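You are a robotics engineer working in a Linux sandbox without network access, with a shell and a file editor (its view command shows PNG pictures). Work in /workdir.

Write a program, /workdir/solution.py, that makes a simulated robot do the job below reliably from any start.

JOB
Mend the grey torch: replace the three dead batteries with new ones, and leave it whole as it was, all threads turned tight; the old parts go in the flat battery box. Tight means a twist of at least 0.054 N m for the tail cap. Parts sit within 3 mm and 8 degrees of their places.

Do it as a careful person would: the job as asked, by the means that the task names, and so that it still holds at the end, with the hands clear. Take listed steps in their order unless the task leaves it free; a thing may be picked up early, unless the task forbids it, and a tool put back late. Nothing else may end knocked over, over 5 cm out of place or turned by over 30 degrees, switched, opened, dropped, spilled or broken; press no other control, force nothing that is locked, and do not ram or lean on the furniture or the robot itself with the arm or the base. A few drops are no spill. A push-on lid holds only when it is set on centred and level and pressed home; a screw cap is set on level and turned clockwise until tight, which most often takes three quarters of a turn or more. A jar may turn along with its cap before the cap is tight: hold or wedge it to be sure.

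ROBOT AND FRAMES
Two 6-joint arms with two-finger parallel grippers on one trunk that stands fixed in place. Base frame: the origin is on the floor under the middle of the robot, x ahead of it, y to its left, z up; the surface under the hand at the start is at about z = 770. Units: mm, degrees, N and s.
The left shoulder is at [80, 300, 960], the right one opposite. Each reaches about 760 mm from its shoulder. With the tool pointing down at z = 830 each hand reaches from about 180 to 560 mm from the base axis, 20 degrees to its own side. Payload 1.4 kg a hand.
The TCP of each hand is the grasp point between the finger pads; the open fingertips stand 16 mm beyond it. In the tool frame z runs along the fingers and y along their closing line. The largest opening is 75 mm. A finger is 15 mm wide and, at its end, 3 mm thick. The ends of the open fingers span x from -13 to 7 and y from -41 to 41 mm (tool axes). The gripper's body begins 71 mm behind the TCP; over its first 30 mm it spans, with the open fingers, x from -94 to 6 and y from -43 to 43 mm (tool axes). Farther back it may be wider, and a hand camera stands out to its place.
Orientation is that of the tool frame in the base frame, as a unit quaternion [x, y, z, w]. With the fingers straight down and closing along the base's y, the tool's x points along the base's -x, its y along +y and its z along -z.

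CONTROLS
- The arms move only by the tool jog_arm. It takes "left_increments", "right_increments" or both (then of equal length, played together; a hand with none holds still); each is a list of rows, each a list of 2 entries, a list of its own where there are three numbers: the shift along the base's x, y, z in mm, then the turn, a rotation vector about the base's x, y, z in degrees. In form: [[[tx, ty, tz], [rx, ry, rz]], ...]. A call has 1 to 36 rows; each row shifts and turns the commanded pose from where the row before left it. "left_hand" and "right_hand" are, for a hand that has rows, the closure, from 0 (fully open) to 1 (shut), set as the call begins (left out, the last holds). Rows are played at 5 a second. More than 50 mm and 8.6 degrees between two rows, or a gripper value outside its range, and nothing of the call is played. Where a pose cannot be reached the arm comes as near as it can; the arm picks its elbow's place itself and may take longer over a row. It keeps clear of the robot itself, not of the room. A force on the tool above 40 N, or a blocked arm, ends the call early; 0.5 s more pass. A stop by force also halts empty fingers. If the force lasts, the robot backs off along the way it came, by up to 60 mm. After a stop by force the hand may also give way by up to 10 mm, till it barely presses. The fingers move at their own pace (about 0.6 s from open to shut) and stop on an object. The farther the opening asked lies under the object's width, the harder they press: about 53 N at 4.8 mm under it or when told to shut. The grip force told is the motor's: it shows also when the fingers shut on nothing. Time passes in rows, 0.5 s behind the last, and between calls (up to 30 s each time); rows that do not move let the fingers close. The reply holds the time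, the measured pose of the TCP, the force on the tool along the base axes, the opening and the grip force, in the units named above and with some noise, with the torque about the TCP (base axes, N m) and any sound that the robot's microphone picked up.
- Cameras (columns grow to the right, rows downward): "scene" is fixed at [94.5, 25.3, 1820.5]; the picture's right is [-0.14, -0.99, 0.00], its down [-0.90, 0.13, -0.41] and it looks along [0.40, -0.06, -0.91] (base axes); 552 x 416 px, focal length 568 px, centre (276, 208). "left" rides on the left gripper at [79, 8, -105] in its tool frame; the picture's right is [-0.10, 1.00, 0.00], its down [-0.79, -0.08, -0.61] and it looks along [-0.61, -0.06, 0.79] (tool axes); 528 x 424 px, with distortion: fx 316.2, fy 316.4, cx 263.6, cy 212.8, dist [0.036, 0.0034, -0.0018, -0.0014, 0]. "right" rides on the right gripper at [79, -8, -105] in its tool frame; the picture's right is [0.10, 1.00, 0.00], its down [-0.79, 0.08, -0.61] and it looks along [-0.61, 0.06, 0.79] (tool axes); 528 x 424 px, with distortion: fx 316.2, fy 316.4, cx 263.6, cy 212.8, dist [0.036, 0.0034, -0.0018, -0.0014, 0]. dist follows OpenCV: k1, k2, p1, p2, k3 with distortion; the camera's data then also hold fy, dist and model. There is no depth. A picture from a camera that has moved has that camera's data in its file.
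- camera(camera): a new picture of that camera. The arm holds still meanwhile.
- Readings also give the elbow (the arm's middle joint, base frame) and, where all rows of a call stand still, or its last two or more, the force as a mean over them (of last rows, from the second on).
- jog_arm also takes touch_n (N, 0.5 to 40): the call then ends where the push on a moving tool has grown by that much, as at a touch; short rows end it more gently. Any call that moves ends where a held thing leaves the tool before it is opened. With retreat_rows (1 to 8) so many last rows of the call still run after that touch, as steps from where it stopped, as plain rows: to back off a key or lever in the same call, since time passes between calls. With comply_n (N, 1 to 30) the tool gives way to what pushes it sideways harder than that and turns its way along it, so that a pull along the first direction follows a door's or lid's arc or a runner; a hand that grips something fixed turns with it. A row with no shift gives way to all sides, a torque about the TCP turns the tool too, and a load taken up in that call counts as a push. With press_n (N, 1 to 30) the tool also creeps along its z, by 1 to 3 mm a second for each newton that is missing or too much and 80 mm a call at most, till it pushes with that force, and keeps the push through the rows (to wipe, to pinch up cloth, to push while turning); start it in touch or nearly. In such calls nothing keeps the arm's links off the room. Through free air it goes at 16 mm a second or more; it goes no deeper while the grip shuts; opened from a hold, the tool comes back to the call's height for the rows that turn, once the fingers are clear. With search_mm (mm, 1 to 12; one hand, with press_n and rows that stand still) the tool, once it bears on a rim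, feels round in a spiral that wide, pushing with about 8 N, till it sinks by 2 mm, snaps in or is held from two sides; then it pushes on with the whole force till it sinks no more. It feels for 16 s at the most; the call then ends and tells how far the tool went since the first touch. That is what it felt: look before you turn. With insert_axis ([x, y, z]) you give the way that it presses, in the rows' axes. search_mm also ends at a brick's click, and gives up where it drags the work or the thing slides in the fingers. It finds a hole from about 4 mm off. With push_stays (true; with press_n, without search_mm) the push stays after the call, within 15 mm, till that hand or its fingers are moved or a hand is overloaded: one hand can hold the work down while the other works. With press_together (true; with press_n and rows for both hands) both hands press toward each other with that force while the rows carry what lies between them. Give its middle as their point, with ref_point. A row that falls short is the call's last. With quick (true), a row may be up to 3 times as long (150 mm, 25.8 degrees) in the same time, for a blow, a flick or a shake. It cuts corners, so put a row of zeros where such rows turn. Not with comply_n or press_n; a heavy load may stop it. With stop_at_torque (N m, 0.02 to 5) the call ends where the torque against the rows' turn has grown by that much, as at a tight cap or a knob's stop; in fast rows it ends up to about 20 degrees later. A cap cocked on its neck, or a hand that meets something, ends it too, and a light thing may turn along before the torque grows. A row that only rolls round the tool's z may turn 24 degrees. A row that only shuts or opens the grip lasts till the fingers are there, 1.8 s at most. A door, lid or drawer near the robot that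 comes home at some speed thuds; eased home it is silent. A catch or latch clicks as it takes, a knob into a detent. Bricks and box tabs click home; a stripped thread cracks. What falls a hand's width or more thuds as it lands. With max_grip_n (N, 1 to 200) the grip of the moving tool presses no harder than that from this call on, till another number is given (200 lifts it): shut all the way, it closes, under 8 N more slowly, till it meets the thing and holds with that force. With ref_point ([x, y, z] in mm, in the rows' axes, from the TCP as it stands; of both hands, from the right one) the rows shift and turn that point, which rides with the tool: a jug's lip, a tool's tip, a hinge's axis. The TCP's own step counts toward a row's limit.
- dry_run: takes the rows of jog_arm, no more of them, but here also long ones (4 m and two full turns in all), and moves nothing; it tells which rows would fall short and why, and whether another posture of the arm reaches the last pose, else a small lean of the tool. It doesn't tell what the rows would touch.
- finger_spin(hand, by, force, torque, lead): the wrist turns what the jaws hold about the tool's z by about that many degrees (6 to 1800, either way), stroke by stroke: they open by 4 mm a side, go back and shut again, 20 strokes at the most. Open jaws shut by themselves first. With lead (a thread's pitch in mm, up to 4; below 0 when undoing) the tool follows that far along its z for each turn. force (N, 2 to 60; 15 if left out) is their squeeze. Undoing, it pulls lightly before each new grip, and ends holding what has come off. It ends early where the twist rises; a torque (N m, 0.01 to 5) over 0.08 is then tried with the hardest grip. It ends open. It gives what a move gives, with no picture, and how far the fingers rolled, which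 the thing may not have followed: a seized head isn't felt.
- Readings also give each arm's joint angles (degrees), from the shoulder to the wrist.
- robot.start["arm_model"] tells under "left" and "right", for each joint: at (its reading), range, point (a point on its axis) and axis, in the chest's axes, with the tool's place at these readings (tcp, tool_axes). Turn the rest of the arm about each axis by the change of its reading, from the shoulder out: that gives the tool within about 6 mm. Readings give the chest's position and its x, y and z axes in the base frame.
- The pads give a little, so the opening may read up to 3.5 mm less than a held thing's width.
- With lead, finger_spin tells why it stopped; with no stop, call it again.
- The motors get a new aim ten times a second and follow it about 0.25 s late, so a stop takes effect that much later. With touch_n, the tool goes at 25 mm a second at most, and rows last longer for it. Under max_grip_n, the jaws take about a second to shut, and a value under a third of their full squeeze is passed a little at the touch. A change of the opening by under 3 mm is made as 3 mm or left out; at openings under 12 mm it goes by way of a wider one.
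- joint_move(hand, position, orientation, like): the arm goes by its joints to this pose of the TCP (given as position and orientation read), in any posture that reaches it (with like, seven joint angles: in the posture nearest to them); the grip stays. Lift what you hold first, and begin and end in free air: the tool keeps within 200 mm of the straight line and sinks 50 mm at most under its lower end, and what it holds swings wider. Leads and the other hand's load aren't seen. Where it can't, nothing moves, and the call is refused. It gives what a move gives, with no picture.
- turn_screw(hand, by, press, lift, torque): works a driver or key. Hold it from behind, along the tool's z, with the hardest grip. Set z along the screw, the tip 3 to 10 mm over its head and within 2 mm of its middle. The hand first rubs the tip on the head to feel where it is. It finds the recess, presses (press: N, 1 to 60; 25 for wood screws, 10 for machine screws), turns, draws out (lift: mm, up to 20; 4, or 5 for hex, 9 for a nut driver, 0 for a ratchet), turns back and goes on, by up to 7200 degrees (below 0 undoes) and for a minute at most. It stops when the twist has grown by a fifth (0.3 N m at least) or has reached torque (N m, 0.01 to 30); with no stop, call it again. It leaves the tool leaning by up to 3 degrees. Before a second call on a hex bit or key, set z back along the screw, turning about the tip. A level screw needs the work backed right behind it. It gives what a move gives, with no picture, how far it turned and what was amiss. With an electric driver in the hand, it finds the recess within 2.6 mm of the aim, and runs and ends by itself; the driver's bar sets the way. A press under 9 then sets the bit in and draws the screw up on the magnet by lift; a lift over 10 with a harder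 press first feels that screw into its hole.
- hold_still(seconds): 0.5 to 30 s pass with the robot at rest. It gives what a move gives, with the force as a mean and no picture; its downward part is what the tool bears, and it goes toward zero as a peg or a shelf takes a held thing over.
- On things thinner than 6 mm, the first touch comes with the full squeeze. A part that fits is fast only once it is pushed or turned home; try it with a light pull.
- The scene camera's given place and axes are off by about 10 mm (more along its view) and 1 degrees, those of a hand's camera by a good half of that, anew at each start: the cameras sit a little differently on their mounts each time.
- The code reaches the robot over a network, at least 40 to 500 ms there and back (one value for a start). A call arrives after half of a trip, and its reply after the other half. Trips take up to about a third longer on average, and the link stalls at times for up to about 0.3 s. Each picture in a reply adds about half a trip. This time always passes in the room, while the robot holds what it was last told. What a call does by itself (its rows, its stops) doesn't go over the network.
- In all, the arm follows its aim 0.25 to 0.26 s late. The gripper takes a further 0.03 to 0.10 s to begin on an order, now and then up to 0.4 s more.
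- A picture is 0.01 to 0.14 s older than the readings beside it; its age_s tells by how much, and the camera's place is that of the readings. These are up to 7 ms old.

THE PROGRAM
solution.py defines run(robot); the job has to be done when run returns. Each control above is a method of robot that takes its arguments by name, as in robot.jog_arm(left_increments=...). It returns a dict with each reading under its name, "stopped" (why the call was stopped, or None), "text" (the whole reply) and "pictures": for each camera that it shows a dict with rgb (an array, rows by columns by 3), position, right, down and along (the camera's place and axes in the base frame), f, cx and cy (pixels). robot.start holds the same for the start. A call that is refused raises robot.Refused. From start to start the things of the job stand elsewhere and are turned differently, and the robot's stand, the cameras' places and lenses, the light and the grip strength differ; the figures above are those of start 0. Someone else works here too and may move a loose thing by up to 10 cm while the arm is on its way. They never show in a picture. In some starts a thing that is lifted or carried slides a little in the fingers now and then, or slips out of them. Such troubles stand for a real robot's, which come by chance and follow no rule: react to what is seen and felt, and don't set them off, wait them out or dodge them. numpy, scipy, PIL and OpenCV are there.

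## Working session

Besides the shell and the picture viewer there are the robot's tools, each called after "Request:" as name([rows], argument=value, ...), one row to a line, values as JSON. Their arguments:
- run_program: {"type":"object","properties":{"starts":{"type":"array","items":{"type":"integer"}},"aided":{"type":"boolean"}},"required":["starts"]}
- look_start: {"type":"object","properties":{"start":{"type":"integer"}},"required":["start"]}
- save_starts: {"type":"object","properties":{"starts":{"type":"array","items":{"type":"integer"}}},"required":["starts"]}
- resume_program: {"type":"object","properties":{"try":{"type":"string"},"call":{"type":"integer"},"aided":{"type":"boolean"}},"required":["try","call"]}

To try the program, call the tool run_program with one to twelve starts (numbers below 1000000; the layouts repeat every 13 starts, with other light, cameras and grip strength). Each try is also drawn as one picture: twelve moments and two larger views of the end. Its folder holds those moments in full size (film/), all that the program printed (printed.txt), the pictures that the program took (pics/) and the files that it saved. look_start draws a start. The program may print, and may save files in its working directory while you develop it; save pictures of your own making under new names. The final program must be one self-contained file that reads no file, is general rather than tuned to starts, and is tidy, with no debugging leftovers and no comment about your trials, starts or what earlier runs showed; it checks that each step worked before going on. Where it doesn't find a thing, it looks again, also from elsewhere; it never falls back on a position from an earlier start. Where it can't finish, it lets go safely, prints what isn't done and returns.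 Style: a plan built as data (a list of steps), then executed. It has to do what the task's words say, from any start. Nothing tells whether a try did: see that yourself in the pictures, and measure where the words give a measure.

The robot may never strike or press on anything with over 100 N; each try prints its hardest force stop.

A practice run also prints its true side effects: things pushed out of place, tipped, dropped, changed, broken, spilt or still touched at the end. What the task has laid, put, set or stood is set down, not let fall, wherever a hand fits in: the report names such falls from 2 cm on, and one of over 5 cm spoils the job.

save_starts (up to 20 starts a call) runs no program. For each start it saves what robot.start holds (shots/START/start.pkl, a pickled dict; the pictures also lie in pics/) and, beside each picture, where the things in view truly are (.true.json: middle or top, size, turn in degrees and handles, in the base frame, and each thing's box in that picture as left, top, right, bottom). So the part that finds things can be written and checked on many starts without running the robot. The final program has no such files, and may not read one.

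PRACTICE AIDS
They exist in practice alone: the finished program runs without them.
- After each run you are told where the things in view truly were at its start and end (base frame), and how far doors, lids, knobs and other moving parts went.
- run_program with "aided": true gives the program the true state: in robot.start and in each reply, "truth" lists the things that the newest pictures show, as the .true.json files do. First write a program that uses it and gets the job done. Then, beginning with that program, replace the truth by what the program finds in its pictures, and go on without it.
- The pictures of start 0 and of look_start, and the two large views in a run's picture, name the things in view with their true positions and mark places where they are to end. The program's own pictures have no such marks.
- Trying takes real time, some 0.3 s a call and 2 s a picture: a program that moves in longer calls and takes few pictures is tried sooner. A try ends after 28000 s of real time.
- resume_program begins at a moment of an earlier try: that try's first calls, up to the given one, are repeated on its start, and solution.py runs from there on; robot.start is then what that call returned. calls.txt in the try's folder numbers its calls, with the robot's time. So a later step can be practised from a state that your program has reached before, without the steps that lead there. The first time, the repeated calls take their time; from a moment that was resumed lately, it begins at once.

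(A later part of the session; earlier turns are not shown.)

View /workdir/v/a.png

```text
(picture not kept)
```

```bash
cd /workdir && wc -l src/* && cat src/80_plan* && grep -n "def " src/70_job* src/64_handling* src/62_motion* src/60_robot*
```

```text
   138 src/10_geometry.py
   307 src/20_arm.py
    86 src/30_view.py
   169 src/40_calibrate.py
   314 src/45_shapes.py
   172 src/50_room.py
   123 src/55_things.py
    92 src/60_robot.py
   150 src/62_motion.py
   389 src/64_handling.py
   627 src/70_job.py
    62 src/80_plan.py
  2629 total

# ---------------------------------------------------------------- the plan

def make_plan(job):
    """The steps: what each is called, what it does and, for those that must not be done
    twice, how to tell that it is done although it ended in trouble."""
    def loose(thing, wanted=True):
        return lambda: (thing in job.things) == wanted

    plan = [("calibrate the arms", job.calibrate, None),
            ("find the torch and the new cells", job.take_stock, None),
            ("take the torch", job.take_torch, None),
            ("unscrew the tail cap", job.unscrew_cap, loose(job.cap)),
            ("set the tail cap aside", job.park_cap, None),
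            ("take out the carrier", job.take_out_carrier, loose(job.carrier))]
    for number, (dead, fresh) in enumerate(zip(job.dead, job.fresh), 1):
        plan += [(f"pull out dead cell {number}", partial(job.pull_cell, dead), loose(dead)),
                 (f"lay dead cell {number} aside", partial(job.put_down, job.left), None),
                 (f"fetch new cell {number}", partial(job.fetch_cell, fresh), None),
                 (f"put in new cell {number}", partial(job.put_in_cell, fresh), None)]
    plan += [("put the carrier back", job.put_carrier_back, None),
             ("screw the tail cap tight", job.screw_cap, None),
             ("free the right hand", job.hold_torch_aside, None),
             ("find the flat battery box", job.find_box, None)]
    for number, (dead, berth) in enumerate(zip(job.dead, BERTHS), 1):
        plan += [(f"box dead cell {number}", partial(job.box_cell, dead, berth),
                  loose(dead, False))]
    return plan + [("stand the torch up in its place", job.stand_torch, None),
                   ("take the hands clear", job.clear_hands, None)]


def carry_out(job, name, action, is_done):
    """Try a step again and again, and sort things out in between. Tells whether it worked."""
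    trouble, job.squeeze = None, 0
    for attempt in range(9):
        try:
            if trouble is not None:
                job.recover(trouble)
            if is_done is None or not is_done():
                if attempt in (3, 6):
                    job.empty_hands()
                action()
            mark(name)  #D
            return True
        except (Trouble, ValueError) as error:
            trouble = error
            print(f"{name}: {trouble}")
            print("  TROUBLE", TAP.n, [f.name for f in traceback.extract_tb(error.__traceback__)])  #D
    return False


def run(robot):
    job = Job(robot)
    plan = make_plan(job)
    while plan and carry_out(job, *plan[0]):
        plan.pop(0)
    if plan:
        job.missing.clear()
        carry_out(job, "let go", job.clear_hands, None)
        print("Not done:", "; ".join(name for name, _, _ in plan))
    else:
        print("The torch is mended, and its dead cells are in the flat battery box.")
src/70_job.py:24:def standing_out(torch, distance):
src/70_job.py:29:def dipped(site, place, dip):
src/70_job.py:34:def off_slot(carrier, tool):
src/70_job.py:42:    def __init__(self, robot):
src/70_job.py:57:    def take_stock(self):
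src/70_job.py:65:    def spot_cells(self, views):
src/70_job.py:84:    def find(self, thing):
src/70_job.py:92:    def note_loose(self, part, grip):
src/70_job.py:98:    def note_stowed(self, part):
src/70_job.py:103:    def empty_hands(self):
src/70_job.py:109:    def take_torch(self):
src/70_job.py:116:    def present_tail(self):
src/70_job.py:119:        def poses(where, swivel, _):
src/70_job.py:125:    def strokes(self, way):
src/70_job.py:142:    def comes_free(self, forces):
src/70_job.py:144:        def distance():
src/70_job.py:159:    def unscrew_cap(self):
src/70_job.py:169:    def park_cap(self):
src/70_job.py:172:    def take_out_carrier(self):
src/70_job.py:174:        def waist(where, swivel, out):
src/70_job.py:177:        def poses(where, swivel, _):
src/70_job.py:199:    def draw_out(self, grip):
src/70_job.py:215:    def present_slot(self, paint):
src/70_job.py:217:        def askew(grip):
src/70_job.py:221:        def cost(where, tool):
src/70_job.py:236:    def note_slot(self, slot, paint):
src/70_job.py:240:    def slot_down(self, slot):
src/70_job.py:242:        def cost(where, _):
src/70_job.py:248:    def push(self, force):
src/70_job.py:252:    def pull_cell(self, cell):
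src/70_job.py:253:        def poses(where, _, share):
src/70_job.py:285:    def fetch_cell(self, cell):
src/70_job.py:291:    def lean_along(self, path, force, point):
src/70_job.py:297:    def touch_down(self, site, edge, across, dip):
src/70_job.py:308:    def feel_in(self, site, edge, stages):
src/70_job.py:325:    def place_in(self, site, edge):
src/70_job.py:328:    def withdraw(self, site, edge):
src/70_job.py:334:    def stands_proud(self, slot):
src/70_job.py:350:    def seat_cell(self, cell):
src/70_job.py:353:        def poses(where, *_):
src/70_job.py:387:    def note_seated(self, cell):
src/70_job.py:391:    def put_in_cell(self, cell):
src/70_job.py:422:    def insert_carrier(self):
src/70_job.py:425:        def sideways(share):
src/70_job.py:428:        def mouth(where, swivel, share):
src/70_job.py:431:        def poses(where, swivel, share):
src/70_job.py:462:    def put_carrier_back(self):
src/70_job.py:464:        def contact(arm, reach):
src/70_job.py:470:        def poses(where, swivel, _):
src/70_job.py:487:    def start_thread(self):
src/70_job.py:490:        def mouth():
src/70_job.py:520:    def turn_tight(self):
src/70_job.py:533:    def screw_cap(self):
src/70_job.py:541:    def take_tail(self):
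src/70_job.py:543:        def as_before(where, tool):
src/70_job.py:550:    def hold_torch_aside(self):
src/70_job.py:552:        def tool(x, y, z, swivel):
src/70_job.py:555:        def lay_out(x, y, z, swivel):
src/70_job.py:564:    def stand_torch(self):
src/70_job.py:570:    def find_box(self):
src/70_job.py:577:    def box_cell(self, cell, berth):
src/70_job.py:579:        def tool(aside, height, dip, swivel):
src/70_job.py:584:        def lay_out(aside, height, dip, swivel):
src/70_job.py:622:    def clear_hands(self):
src/64_handling.py:3:    def look_at(self, arm, target, way, distance):
src/64_handling.py:5:        def eye(across, along, roll, far):
src/64_handling.py:9:        def lay_out(*values):
src/64_handling.py:21:    def scan(self, arm, target, distance=310):
src/64_handling.py:30:    def fit_resting(self, thing, guess, views, spread=4.0):
src/64_handling.py:36:    def spot(self, thing, views):
src/64_handling.py:65:    def find(self, thing):
src/64_handling.py:79:    def fit_held(self, thing, guess, views):
src/64_handling.py:82:        def fit(slide, swivel):
src/64_handling.py:89:        def best(slides, swivels, key=lambda each: each[1]):
src/64_handling.py:92:        def evidence(each):                    # seen end on, the torch shows few but strong edges
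src/64_handling.py:108:    def measure(self, thing, view, needed=True):
src/64_handling.py:135:    def measure_both(self, *points):
src/64_handling.py:138:        def places():
src/64_handling.py:156:    def close_in(self, arm, thing, goal, within, distances=(55, 30, 0)):
src/64_handling.py:169:    def grip(self, arm, thing, grasp):
src/64_handling.py:178:    def choose_grip(self, arm, thing, grasp, cost):
src/64_handling.py:180:        def lay_out(swivel, share):
src/64_handling.py:190:    def pick(self, arm, thing, grasp, cost=no_cost):
src/64_handling.py:192:        def goal():
src/64_handling.py:210:    def put_down(self, arm, cost=no_cost):
src/64_handling.py:212:        def lay_out(x, y, rise, bearing, swivel, share):
src/64_handling.py:234:    def crowding(self, thing, where):
src/64_handling.py:244:    def set_down(self, arm, goal):
src/64_handling.py:262:    def check_grip(self, arm):
src/64_handling.py:266:    def meet(self, thing, poses, what, cost=no_cost, slope=(-70, 70), tilts=(0,)):
src/64_handling.py:271:        def holding(x, y, z, bearing, elevation, swivel, tilt=0):
src/64_handling.py:274:        def lay_out(*values):
src/64_handling.py:301:    def hand_over(self, thing, grasp, cost=no_cost):
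src/64_handling.py:302:        def poses(where, swivel, share):
src/64_handling.py:305:        def cramped(where, tool):
src/64_handling.py:318:    def let_go(self, arm):
src/64_handling.py:324:    def bring_near(self, thing, arm):
src/64_handling.py:327:        def cost(where, tool):
src/64_handling.py:342:    def hold(self, arm, thing, grasp, cost=no_cost):
src/64_handling.py:358:    def recover(self, trouble):
src/62_motion.py:3:    def clearance(self, postures, width=None, touched=None):
src/62_motion.py:23:    def choose(self, ranges, lay_out, width, touched, what):
src/62_motion.py:28:        def rate(values):
src/62_motion.py:57:    def travel(self, arm, goal):
src/62_motion.py:59:        def route(*stops):
src/62_motion.py:63:        def mouth_up(path):
src/62_motion.py:69:        def keeps(values, ample, way):
src/62_motion.py:74:        def is_free(path, ample):
src/62_motion.py:102:    def make_way(self, arm, *goals):
src/62_motion.py:104:        def gaps(q):
src/62_motion.py:114:        def aside(x, y, z, yaw):
src/62_motion.py:117:        def lay_out(*values):
src/62_motion.py:125:    def tilt_together(self, about, degrees):
src/62_motion.py:141:    def press(self, force, point, rows=3):
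src/62_motion.py:148:    def relax(self):
src/60_robot.py:19:def shortfall(value, least, ample):
src/60_robot.py:25:def tips_above(level, tool, width):
src/60_robot.py:31:def no_cost(*_):
src/60_robot.py:38:    def __init__(self, robot):
src/60_robot.py:48:    def call(self, name, **options):
src/60_robot.py:58:    def calibrate(self):
src/60_robot.py:82:    def map_room(self):
```

```bash
cd /workdir && cat src/70_job*| sed -n 1,420p
```

```text
# ---------------------------------------------------------------- the steps of the job

STROKE = 160                               # degrees by which one grip turns the cap
ON_CAP = back(BY_CAP.grip(0), MOUTH)       # the torch's pose in the hand that turns its cap
WORK_SIDE = heading(0, 22)                 # where the slot in work faces, in the right tool
TIGHT = 0.14                               # N m of twist, well over the 0.054 that are asked
TIPPING = -44                              # degrees by which the torch is tilted to empty it
# By how much the carrier stands out of the torch when it can be gripped, and when it is clear.
HALF_OUT, CLEAR = 32, 59
# How a part is fitted by feel: one edge dips in first and finds the wall, and then the part is
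# set straight under a light push. Each stage gives the push toward the wall and inward, how far
# behind the leading edge it bears, the slide and the tilt.
ENTERING = [(0, 4, 8, 0, 18), (3, 5, 8, 2, 18), (4, 6, 8, 1, 18), (3, 7, 8, 0, 13),
            (2, 7, 8, 0, 8), (2, 7, 12, 0, 4), (1, 7, 12, 0, 0), (0, 7, 12, 0, -4)]
CAPPING = [(0, 5, 0, 0, 16), (0, 11, 0, 0, 16), (3, 5, 0, 2, 16), (5, 5, 0, 2, 16),
           (6, 6, 0, 2, 16), (3, 6, 0, 0, 10), (3, 6, 0, 0, 5), (2, 6, 0, 0, 0), (0, 6, 0, 0, 0)]
SEATING = [(0, 4, 0, 0, 20), (3, 5, 0, 2, 20), (5, 5, 0, 2, 20), (7, 5, 0, 2, 20),
           (4, 7, 0, 0, 13), (3, 8, 5, 0, 7), (1, 13, 18, 0, 5), (0, 17, 20, 0, 4)]
EASING_OUT = [(0, -pull, 0, 0, dip) for pull in (5, 7, 9) for dip in (0, 2, 0, -2)]
# Where the dead cells go in the box, clear of the heap in its middle: x, y and bearing.
BERTHS = [(-30, -6, -73), (17.5, 23.5, -3), (32.5, -6, -85)]


def standing_out(torch, distance):
    """The pose of a carrier that stands out of the torch's mouth."""
    return back(torch, CARRIER_END - MOUTH - distance)


def dipped(site, place, dip):
    """A pose near a site, with its x axis tilted inward."""
    return site @ pose(place, turn(dip * EY))


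def off_slot(carrier, tool):
    """A cost for coming at the carrier other than straight at a slot."""
    return (wrap(azimuth(-(inv(carrier) @ tool)[:, :3, 2]), 120) / 10) ** 2


class Job(Body):
    """The right hand holds the work, and the left one works on it."""

    def __init__(self, robot):
        super().__init__(robot)
        left, right = self.arms
        self.torch = Thing("torch", TORCH_SHAPE, olive, right, BY_BARREL)
        self.cap = Thing("tail cap", CAP_SHAPE, olive, left, BY_CAP)
        self.paints = ["red"] * 3              # of the cells in the carrier's slots
        self.carrier = Thing("carrier", carrier_shape(self.paints), red_or_white, left, BY_WAIST)
        self.dead = [Thing("dead cell", DEAD_SHAPE, bright_red, right, grasp)
                     for grasp in (BY_NEAR_END, BY_NEAR_END, BY_FAR_END)]
        self.fresh = [Thing("new cell", RACKED_SHAPE, white, left, BY_MIDDLE) for _ in SLOTS]
        self.seats = [twirl(slot) @ pose(SEAT * EX) for slot in SLOTS]
        self.seating = None                    # the slot being filled, and the left hand's pose
        self.torch_place = None                # where it stood,
        self.torch_grip = BY_TAIL.grip(0.5)    # and how it was lifted

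    def take_stock(self):
        self.map_room()
        views = self.scan(self.right, [420, -60]) + self.scan(self.left, [380, 220])
        self.spot_cells(views[3:])
        if not self.spot(self.torch, views):
            self.find(self.torch)
        self.things, self.torch_place = [self.torch, *self.fresh], self.torch.at

    def spot_cells(self, views):
        """Note which holes of the stand hold the new cells that have not been taken yet."""
        if not self.room.find_stand(views):
            raise Trouble("the stand with the new cells is not in sight")
        fits = [fit_shape(FILLED_HOLE, pose(hole), [3, 3, 1.5, 0, 0, 0], views)
                for hole in carry(self.room.stand, grid([-45, 0, 45], [-18, 18], [6]))]
        print("  cells", [(w[:3, 3].round(), round(float(s), 2)) for w, s in fits])  #D
        racked = [cell for cell in self.fresh if cell.shape is RACKED_SHAPE]
        fits = sorted(fits, key=lambda fit: -fit[1])[:len(racked)]
        places = [where for where, strength in fits if strength > FOUND]
        places.sort(key=lambda where: where[1, 3])
        for cell in racked[::-1]:
            if places:
                cell.place = places.pop()
            elif cell.holder is None and cell.grasp is not None:
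                cell.shape = FRESH_SHAPE
            else:
                raise Trouble("a new cell is not in the stand")

    def find(self, thing):
        if self.seating is not None and thing in self.fresh:
            return self.note_seated(thing)     # the check of its slot will tell if it is not there
        if thing.shape is RACKED_SHAPE:
            self.spot_cells(self.scan(self.left, self.room.stand[:3, 3]))
        if thing.shape is not RACKED_SHAPE:
            super().find(thing)

    def note_loose(self, part, grip):
        """Note that a part has come loose in the left hand."""
        part.place = self.left.at @ grip
        part.pass_to(self.left)
        self.things.append(part)

    def note_stowed(self, part):
        """Note that a part is no longer loose."""
        part.pass_to(None)
        self.things.remove(part)

    def empty_hands(self):
        """Set everything down, to take it afresh, unless a cell lies loose in the carrier."""
        if self.seating is None:
            for arm in self.arms:
                self.put_down(arm)

    def take_torch(self):
        torch = self.torch
        if torch.holder is None and torch.at[2, 2] > 0.7:
            self.pick(self.left, torch, BY_TAIL)
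            self.torch_place, self.torch_grip = torch.place, torch.grip
        self.hold(self.right, torch, BY_BARREL)

    def present_tail(self):
        """Hold the torch so that the left hand can turn about its axis. Returns that hand's
        pose as a function of its turn."""
        def poses(where, swivel, _):
            return aim(where, ON_CAP, swivel + grid([0, -0.5, -0.25, 0.25, 0.5]) * STROKE)

        swivel, _ = self.meet(self.torch, poses, "turn the cap", slope=(30, 70))
        return lambda turned=0: aim(self.torch.at, ON_CAP, swivel + turned)

    def strokes(self, way):
        """Take grip after grip on the cap, and yield the path of a stroke for each.
        way is 1 to undo it and -1 to do it up."""
        self.take_torch()
        left, hand_pose = self.left, self.present_tail()
        turns = way * np.linspace(-STROKE / 2, STROKE / 2, 25)
        left.jaws(BY_CAP.opening)
        self.close_in(left, self.torch, lambda: hand_pose(turns[0]), 0.8, (55, 20))
        for _ in range(14):
            self.grip(left, self.cap, BY_CAP)
            yield left.solve(hand_pose(turns[1:]))
            left.jaws(BY_CAP.opening)
            left.follow(left.solve(hand_pose(turns[-2::-1])), 2)
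            self.measure(self.torch, left.look())
            left.settle(hand_pose(turns[0]), 1)
        raise Trouble("the tail cap turns without end")

    def comes_free(self, forces):
        """Pull the left hand straight back from the work, harder and harder, till it gives."""
        def distance():
            return carry(inv(left.at), work.at[:3, 3])[2]

        left, work, commands = self.left, self.right.load, [arm.command for arm in self.arms]
        before = distance()
        for force in forces:
            self.press(-force * left.at[:3, 2], carry(left.at, TIP * EZ))
            print("  pull", TAP.n, force, round(distance() - before, 1), left.width)  #D
            if distance() - before > 7 + force / 2:
                self.relax()
                left.back_off(25)
                return True
        left.play(commands[:1], 2, commands[1:])
        return False

    def unscrew_cap(self):
        left = self.left
        for path in self.strokes(1):
            left.follow(path, 2)
            if self.comes_free((5, 9)):
                break
        self.torch.shape, self.torch.spills = BODY_SHAPE, True
        self.note_loose(self.cap, BY_CAP.grip(0))
        left.back_off(30)

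    def park_cap(self):
        self.put_down(self.left, lambda where: (450 - where[:, 1, 3]) / 200)

    def take_out_carrier(self):
        """Let the carrier slide half out, against the left hand's shut fingers, and take it."""
        def waist(where, swivel, out):
            return aim(standing_out(where, out), BY_WAIST.grip(0), swivel)

        def poses(where, swivel, _):
            return [waist(where, swivel, out) for out in (CLEAR, HALF_OUT)]

        left, torch, carrier = self.left, self.torch, self.carrier
        self.put_down(left)
        self.hold(self.right, torch, BY_BARREL)
        swivel, _ = self.meet(torch, poses, "take out the carrier", slope=(3, 6),
                              tilts=(0, TIPPING))
        left.jaws(BY_WAIST.opening)
        self.close_in(left, torch, lambda: waist(torch.at, swivel, CLEAR), 1)
        left.jaws(11)
        self.tilt_together(torch.at, TIPPING)
        left.jaws(BY_WAIST.opening)
        self.measure(torch, left.look())
        left.go(waist(torch.at, swivel, HALF_OUT), 1, pace=6)
        left.look()  #D
        self.grip(left, carrier, BY_WAIST)
        self.draw_out(BY_WAIST.grip(0))
        self.note_loose(carrier, BY_WAIST.grip(0))
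        torch.spills = False
        self.check_grip(left)

    def draw_out(self, grip):
        """Draw the carrier the rest of the way out of the torch, by feel where it binds."""
        left, torch = self.left, self.torch
        site = inv(torch.at) @ left.at @ grip
        for _ in range(4):
            left.go(back(torch.at @ site, HALF_OUT - CLEAR - 15) @ inv(grip), pace=4)
            print("  drawn", TAP.n, self.place_in(site, grip).round(1))  #D
            if self.place_in(site, grip)[2] > CLEAR - HALF_OUT:
                return
            self.relax()
            self.feel_in(site, grip, EASING_OUT)
        self.let_go(left)
        raise Trouble("the carrier binds in the torch")

    # -- the cells

    def present_slot(self, paint):
        """Hold the carrier by its ends, with a slot that has such a cell to the work side."""
        def askew(grip):
            return np.array([angle((grip @ self.seats[slot])[..., :3, 0], WORK_SIDE)
                             for slot in slots])

        def cost(where, tool):
            return (askew(inv(tool) @ where).min(0) / 15) ** 2

        slots = [slot for slot, each in enumerate(self.paints) if each == paint]
        for _ in range(4):
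            if self.carrier.holder is None:
                self.hold(self.left, self.carrier, BY_WAIST)
            self.hold(self.right, self.carrier, BY_ENDS, cost)
            self.check_grip(self.right)
            print("  askew", askew(self.carrier.grip))  #D
            if askew(self.carrier.grip).min() < (21 if paint else 30):
                return slots[askew(self.carrier.grip).argmin()]
            self.hold(self.left, self.carrier, FOR_TURNING, off_slot)
        raise Trouble("the carrier does not turn the right way")

    def note_slot(self, slot, paint):
        self.paints[slot] = paint
        self.carrier.shape = carrier_shape(self.paints)

    def slot_down(self, slot):
        """A cost for holding the carrier so that a loose cell would roll out of a slot."""
        def cost(where, _):
            up, aside, _ = (where @ self.seats[slot])[:, 2, :3].T
            return 10 * np.maximum(0.2 + 0.55 * np.abs(aside) - up, 0)

        return cost

    def push(self, force):
        """Press the left fingertips straight ahead, against the work."""
        self.press(force * self.left.at[:3, 2], carry(self.left.at, TIP * EZ))

    def pull_cell(self, cell):
        def poses(where, _, share):
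            return [where @ seat @ inv(facing(FROM_SLOT.grip(share)))]

        left, carrier, slot = self.left, self.carrier, self.present_slot("red")
        seat = self.seats[slot]
        choice = self.meet(carrier, poses, "pull a cell", self.slot_down(slot))
        left.jaws(FROM_SLOT.opening + 12)
        view = self.close_in(left, carrier, lambda: back(poses(carrier.at, *choice)[0], 9), 1,
                             (45, 0))
        side_view, own_seat = self.right.look(), self.right.at @ carrier.grip @ seat
        plus = plus_end(carrier.at @ seat, view) + plus_end(own_seat, side_view, in_slot=True)
        if abs(plus) < 0.2:
            raise Trouble("it cannot be seen which way round a dead cell lies")
        if plus < 0:
            self.seats[slot] = seat @ END_OVER_END
        left.jaws(FROM_SLOT.opening)
        left.go(poses(carrier.at, *choice)[0], 1, pace=3)
        self.right.look()  #D
        self.push(4)
        self.grip(left, cell, FROM_SLOT)
        if left.width < FROM_SLOT.width - 0.3:                      # only the very tips have it
            left.jaws(FROM_SLOT.opening)
            self.push(8)
            self.grip(left, cell, FROM_SLOT)
        self.right.look()  #D
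        grip = inv(left.at) @ carrier.at @ self.seats[slot]
        if not self.comes_free((7, 10, 13, 16, 20, 25)):
            raise Trouble("a dead cell sticks in the carrier")
        self.note_loose(cell, grip)
        self.note_slot(slot, None)
        self.check_grip(left)

    def fetch_cell(self, cell):
        if cell.shape is RACKED_SHAPE:
            self.pick(self.left, cell, BY_TOP)
            cell.shape = FRESH_SHAPE
        self.put_down(self.left)

    def lean_along(self, path, force, point):
        """Move the left hand while a point in its frame keeps pushing on the work."""
        left = self.left
        left.play([command + left.strain(q, force, carry(left.forward(q), point))
                   for command, q in zip(left.leading(path), path)], 2)

    def touch_down(self, site, edge, across, dip):
        """Lower an edge of the left hand's load, a pose in its tool, onto a site, a pose on the
        right hand's load. Their z axes point outward, and their x axes to the wall."""
        for _ in range(4):
            for height, within in (4, 0.8), (-1, None):
                goal = dipped(self.right.load.at @ site, [across, 0, height], dip)
                self.left.go(goal @ inv(edge), within, pace=3)
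            print("  down", TAP.n, self.place_in(site, edge).round(1))  #D
            if norm((self.place_in(site, edge)[:2] - [across, 0]) / [2.5, 1.5]) < 1:
                return

    def feel_in(self, site, edge, stages):
        """Work an edge into a site. Tells whether something held against the push throughout."""
        left, work, place = self.left, self.right.load, self.place_in(site, edge)
        for aside, inward, behind, slide, dip in stages:
            force, point = (work.at @ site)[:3, :3] @ [aside, 0, -inward], carry(edge, -behind * EX)
            self.press(force, carry(left.at, point), 2)
            last, place = place, self.place_in(site, edge)
            if norm(place - last) > 14 or norm(place) > 26:
                print("  ran", TAP.n, aside, inward, place.round(1))  #D
                self.relax()
                return False
            goal = dipped(work.at @ site, place + slide * EX, dip) @ inv(edge)
            self.lean_along(left.line([goal], 1.5), force, point)
            print("  feel", TAP.n, aside, inward, gap(inv(work.at @ site) @ left.at @ edge, np.eye(4)).round(1), norm(left.force).round(), norm(self.right.force).round())  #D
            if inward != 5 or aside == 7: self.right.look()  #D
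        return True

    def place_in(self, site, edge):
        return (inv(self.right.load.at @ site) @ self.left.at @ edge)[:3, 3]

    def withdraw(self, site, edge):
        """Take the left hand's load straight out of a site."""
        self.relax()
        outward = (self.right.load.at @ site)[:3, 2]
        self.left.go(moved(self.left.at, (20 - self.place_in(site, edge)[2]) * outward), pace=5)

    def stands_proud(self, slot):
        """By how much each end of a new cell stands out of its seat; infinite if it is not seen."""
        view = self.right.look()
        if self.paints[slot]:
            self.measure(self.carrier, view, needed=False)
        carrier = self.right.at @ self.carrier.grip
        seat = carrier @ self.seats[slot]
        view.hands, view.loads = [], [(carrier_shape([None] * 3), carrier)]
        where, strength = fit_shape(FRESH_SHAPE, seat @ pose([1, 0, SPRUNG]),
                                    [3, 0.5, 1.5, 0.5, 6, 0], [view], seat)
        print("  proud", TAP.n, carry(inv(seat) @ where, [-20 * EZ, 20 * EZ]).ravel().round(1), round(strength, 2), [t["now"] for t in TAP.things if "contact spring" in t["name"]])  #D
        ends = carry(inv(seat) @ where, [-20 * EZ, 20 * EZ])[:, 0]
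        if ends.max() < -3.3 or plus_end(where, view, in_slot=True) < max(0.08, 0.85 - strength):
            return np.full(2, np.inf)
        return ends

    def seat_cell(self, cell):
        """Dip a cell's plus end into the slot, slide it up to the contact, and press the other
        end down the spring. The fingers let go only when the spring holds it."""
        def poses(where, *_):
            return [dipped(where @ site, place, dip) @ inv(facing(cell.grip) @ PLUS_FACE)
                    for place, dip in (([-5, 0, 15], 20), ([-5, 0, 3], 20), ([0, 0, 0], 0))]

        left, carrier, slot = self.left, self.carrier, self.present_slot(None)
        site = back(self.seats[slot], -SPRUNG) @ PLUS_FACE
        self.hold(left, cell, BY_MIDDLE)
        self.check_grip(left)
        self.meet(carrier, poses, "put in a cell", self.slot_down(slot))
        self.close_in(left, carrier, lambda: poses(carrier.at)[0], 2, (35, 0))
        if plus_end(cell.at, self.measure_both(PLUS_FACE[:3, 3], site[:3, 3])) < -0.2:
            cell.grip = cell.sighted = cell.grip @ END_OVER_END
            self.put_down(left)
            raise Trouble("a new cell lay the other way round")
        for tool, within in zip(poses(carrier.at), (1.2, 0.8)):
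            left.go(tool, within, pace=3)
        self.right.look(), left.look()  #D
        edge = facing(cell.grip) @ PLUS_FACE
        self.seating = slot, inv(self.right.at) @ poses(carrier.at)[2]
        held = self.feel_in(site, edge, SEATING)
        self.relax()
        proud = self.stands_proud(slot).max()
        if proud > 6.2 and (np.isfinite(proud) or not held):      # the fingers may hide the cell
            self.withdraw(site, edge)
            if self.place_in(site, edge)[2] < 13:
                self.comes_free((7, 12, 17))
            self.seating = None
            self.put_down(left)
            raise Trouble("a new cell does not go into its slot")
        self.seating = slot, inv(self.right.at) @ left.at
        self.note_seated(cell)
        left.jaws(FROM_SLOT.opening)
        left.back_off(14)

    def note_seated(self, cell):
        self.note_stowed(cell)
        self.note_slot(self.seating[0], "white")

    def put_in_cell(self, cell):
        """Seat a new cell, and press it home with the shut fingers where they let go of it."""
        if cell in self.things:
            self.seat_cell(cell)
        left, (slot, tool), along = self.left, self.seating, 0
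        left.jaws(4)
        for force in 17, 20, 24:
            goal = moved(self.right.at @ tool, along * (self.carrier.at @ self.seats[slot])[:3, 2])
            left.go(back(goal, 12), 0.8, pace=4)
            left.look()  #D
            for share in 0.2, 0.5, 1:
                if carry(inv(self.right.at @ tool), left.at[:3, 3])[2] < 6:
                    self.push(share * force)
                    print("  push", TAP.n, share * force, carry(inv(self.right.at @ tool), left.at[:3, 3]).round(1))  #D
            self.right.look()  #D
            self.relax()
            left.back_off(16)
            minus, plus = self.stands_proud(slot)
            if max(minus, plus) < 1.5:
                self.seating = None
                return
            along = 14 if plus > minus else -5
        if np.isfinite(plus):
            raise Trouble("a new cell stands out of its slot")
        self.seating = None
        self.note_slot(slot, None)
        self.things.append(cell)
        raise Lost(cell)

    # -- putting the torch together
```

```bash
cd /workdir && cat src/70_job*| sed -n 420,630p
```

```text
    # -- putting the torch together

    def insert_carrier(self):
        """Work the carrier's front end into the torch, and let it slide down from there. It is
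        tilted toward one finger, as it would swivel between them the other way."""
        def sideways(share):
            return facing(carrier.grip) @ twirl(np.where(share < 0.5, -90, 90))

        def mouth(where, swivel, share):
            return aim(back(where, -MOUTH), carrier.grip, swivel) @ sideways(share)

        def poses(where, swivel, share):
            rim = sideways(share) @ FRONT_RIM
            return [dipped(mouth(where, swivel, share), place, dip) @ inv(rim)
                    for place, dip in (([8, 0, 12], 18), ([8, 0, -2], 18), ([12, 0, -25], 0))]

        left, torch, carrier = self.left, self.torch, self.carrier
        self.hold(left, carrier, BY_WAIST, off_slot)
        self.hold(self.right, torch, BY_BARREL)
        self.check_grip(left)
        swivel, share = self.meet(torch, poses, "put in the carrier", slope=(42, 65))
        self.close_in(left, torch, lambda: poses(torch.at, swivel, share)[0], 2, (40, 0))
        self.measure_both(-CARRIER_END * EZ, MOUTH * EZ)
        site, edge = inv(torch.at) @ mouth(torch.at, swivel, share), sideways(share) @ FRONT_RIM
        self.touch_down(site, edge, 8, 18)
        for stages in ENTERING, ENTERING[3:]:
            self.feel_in(site, edge, stages)
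            self.relax()
            place = self.place_in(site, edge)
            print("  sunk", TAP.n, place.round(1)), self.right.look(), TAP.rel("battery carrier")  #D
            astray = norm(place[:2] - [12, 0]) > 7
            if astray or place[2] < -14:
                break
        if astray or place[2] > -14:
            self.withdraw(site, edge)
            self.put_down(left)
            raise Trouble("the carrier does not go into the torch")
        self.note_stowed(carrier)
        torch.spills = True
        left.jaws(BY_WAIST.opening)
        left.back_off(45)

    def put_carrier_back(self):
        """Insert the carrier, and see that its tail end shows in the torch's mouth."""
        def contact(arm, reach):
            view = arm.look()
            self.measure(torch, view, needed=False)
            print("  contact", TAP.n, wide_contact(back(torch.at, -MOUTH - 3), view, reach)), TAP.rel("battery carrier")  #D
            return wide_contact(back(torch.at, -MOUTH - 3), view, reach)

        def poses(where, swivel, _):
            return [back(aim(where, ON_CAP, swivel), 30)]

        torch = self.torch
        if self.carrier in self.things:
            self.insert_carrier()
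        self.hold(self.right, torch, BY_BARREL)
        if contact(self.right, 4) > 0.12:
            return
        choice = self.meet(torch, poses, "look into the torch", slope=(35, 65))
        self.travel(self.left, poses(torch.at, *choice)[0])
        if contact(self.left, 12) < 0.12:
            self.find(self.carrier)
            self.things.append(self.carrier)
            torch.spills = False
            raise Trouble("the carrier has fallen beside the torch")

    def start_thread(self):
        """Dip the cap's lip into the mouth, slide it up to the wall, level the cap and turn it,
        all under a push against the carrier's spring."""
        def mouth():
            return frame(carry(torch.at, MOUTH * EZ), torch.at[:3, 2], hand_pose(STROKE / 2)[:3, 0])

        left, torch, cap = self.left, self.torch, self.cap
        self.hold(self.right, torch, BY_BARREL)
        self.hold(left, cap, BY_CAP)
        hand_pose = self.present_tail()
        self.check_grip(left)
        lip = frame(cap.grip[:3, 3], cap.grip[:3, 2], EX) @ pose(SPIGOT)
        self.close_in(left, torch, lambda: dipped(mouth(), [9, 0, 10], 16) @ inv(lip), 2, (30, 0))
        self.measure_both(SPIGOT * EZ, MOUTH * EZ)
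        site = inv(torch.at) @ mouth()
        self.touch_down(site, lip, 9, 16)
        self.feel_in(site, lip, CAPPING)
        self.right.look(), TAP.rel("tail cap")  #D
        for _ in range(4):
            print("  lip", TAP.n, self.place_in(site, cap.grip @ pose(SPIGOT * EZ)).round(1))  #D
            if norm(self.place_in(site, cap.grip @ pose(SPIGOT * EZ))) > 10:
                self.withdraw(site, lip)
                raise Trouble("the tail cap has slid off the torch's mouth")
            turns = twirl(np.linspace(0, -STROKE / 4, 8)[1:])
            self.lean_along(left.solve(left.at @ cap.grip @ turns @ inv(cap.grip)),
                            -6 * torch.at[:3, 2], cap.grip[:3, 3])
        self.right.look(), TAP.rel("tail cap")  #D
        if self.comes_free((0, 5, 9)):
            raise Trouble("the thread of the tail cap does not catch")
        self.note_stowed(cap)
        torch.shape, torch.spills = TORCH_SHAPE, False
        self.let_go(left)

    def turn_tight(self):
        """Do the cap up till both wrists feel its twist rise. Returns how far it has turned."""
        left, right, twists = self.left, self.right, []
        for path in self.strokes(-1):
            for part in np.split(path, 8):
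                left.follow(part, 2)
                twists.append((right.moment - left.moment) @ left.at[:3, 2] / 2)
                if twists[-1] > min(np.median(twists), 0.15) + TIGHT:
                    print("  twists", np.array(twists))  #D
                    print(f"The tail cap stops at a twist of {twists[-1]:.2f} N m.")
                    self.let_go(left)
                    return len(twists) * STROKE / 8

    def screw_cap(self):
        just_set_on = self.cap in self.things
        if just_set_on:
            self.start_thread()
        if self.turn_tight() < STROKE and just_set_on:
            self.unscrew_cap()
            raise Trouble("the tail cap sat askew")

    def take_tail(self):
        """Have the left hand hold the torch in the way in which it lifted it."""
        def as_before(where, tool):
            return angle((inv(tool) @ where)[:, :3, 2], self.torch_grip[:3, 2]) / 4

        self.torch.taker, self.torch.usual = self.left, BY_TAIL
        self.hold(self.left, self.torch, BY_TAIL, as_before)
        self.check_grip(self.left)

    def hold_torch_aside(self):
        """Let the torch hang from the left hand, so that its weight does not swivel it."""
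        def tool(x, y, z, swivel):
            return aim(placed(x, y, z, 0, 90), self.torch.grip, swivel)

        def lay_out(x, y, z, swivel):
            goal = tool(x, y, z, swivel)
            return self.room.peril(goal[:, :3, 3]) + (400 - y) / 50, [{self.left: goal}]

        self.take_tail()
        choice = self.choose([(220, 440), (200, 400), (870, 920), (-180, 180)], lay_out, None, None,
                             "hold the torch aside")
        self.travel(self.left, tool(*choice))

    def stand_torch(self):
        self.take_tail()
        self.put_down(self.left, lambda where: norm(where[:, :2, 3] - self.torch_place[:2, 3]) / 3)

    # -- clearing away

    def find_box(self):
        places = [] if self.room.box is None else [self.room.box[:2, 3]]
        for place in places + [(520, -150), (540, -330)]:
            if self.room.find_box(self.scan(self.right, place)):
                return
        raise Trouble("the flat battery box is not in sight")

    def box_cell(self, cell, berth):
        """Lay a dead cell in the box, as low down as the fingers fit in."""
        def tool(aside, height, dip, swivel):
            grip = cell.grip if cell.grip[0, 2] > 0 else cell.grip @ END_OVER_END
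            lying = placed(*berth[:2], height, berth[2], dip) @ pose(np.multiply.outer(aside, EX))
            return self.room.box @ aim(lying, grip, swivel)

        def lay_out(aside, height, dip, swivel):
            goal = tool(aside, height, dip, swivel)
            balls = np.vstack([finger_balls(10), place_balls(cell.grip, cell.shape.balls)])
            to_heap, to_walls = room_in_box(place_balls(inv(self.room.box) @ goal, balls))
            drop = height - HEAP[0][2, 3]
            cramped = np.maximum(12 - to_heap, 0) ** 2 / 9 + np.maximum(3 - to_walls, 0) ** 2 / 2.25
            margin = np.minimum(*(right.margin(right.inverse(raised(goal, up))) for up in (0, 45)))
            return (cramped + (drop / 20) ** 4 + shortfall(drop - 0.37 * np.abs(dip), 2, 4)
                    + shortfall(margin, 7, 14)), [{right: raised(goal, 45)}]

        right = self.right
        self.hold(right, cell, cell.usual)
        self.check_grip(right)
        choice = self.choose([(-5, 5), (-30, 0), (-35, 35), (-50, 50)], lay_out, None, None,
                             "reach into the box")
        print("  room", np.round(room_in_box(place_balls(inv(self.room.box) @ tool(*choice), np.vstack([finger_balls(10), place_balls(cell.grip, cell.shape.balls)]))), 1))  #D
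        self.make_way(self.left, raised(tool(*choice), 45))
        self.travel(right, raised(tool(*choice), 45))
        for rise, within in (32, 3), (20, 1.2):
            view = right.look()
            self.measure(cell, view, needed=False)
            where, strength = fit_shape(BOX_SHAPE, self.room.box, [4, 4, 1, 0.3, 0.3, 2], [view])
            print("  box", TAP.n, gap(where, self.room.box).round(1), strength)  #D
            if strength < FOUND:
                self.find_box()
                raise Trouble("the flat battery box was not where it should be")
            self.room.box = where
            right.settle(raised(tool(*choice), (right.at - tool(*choice))[2, 3]), within)
            right.go(raised(tool(*choice), rise), pace=3)
        way_out = right.solve(raised(tool(*choice), np.arange(5, 46, 5)))
        self.note_stowed(cell)
        for rise in 12, 6, 0:
            right.go_on(raised(tool(*choice), rise))
        right.look()  #D
        right.jaws(12.7)
        right.follow(way_out, 2)
        right.look(), TAP.tr("dead battery", "flat battery box")  #D

    def clear_hands(self):
        for arm in self.arms:
            self.put_down(arm)
            self.travel(arm, arm.forward(HOME))
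            arm.jaws(75)
```

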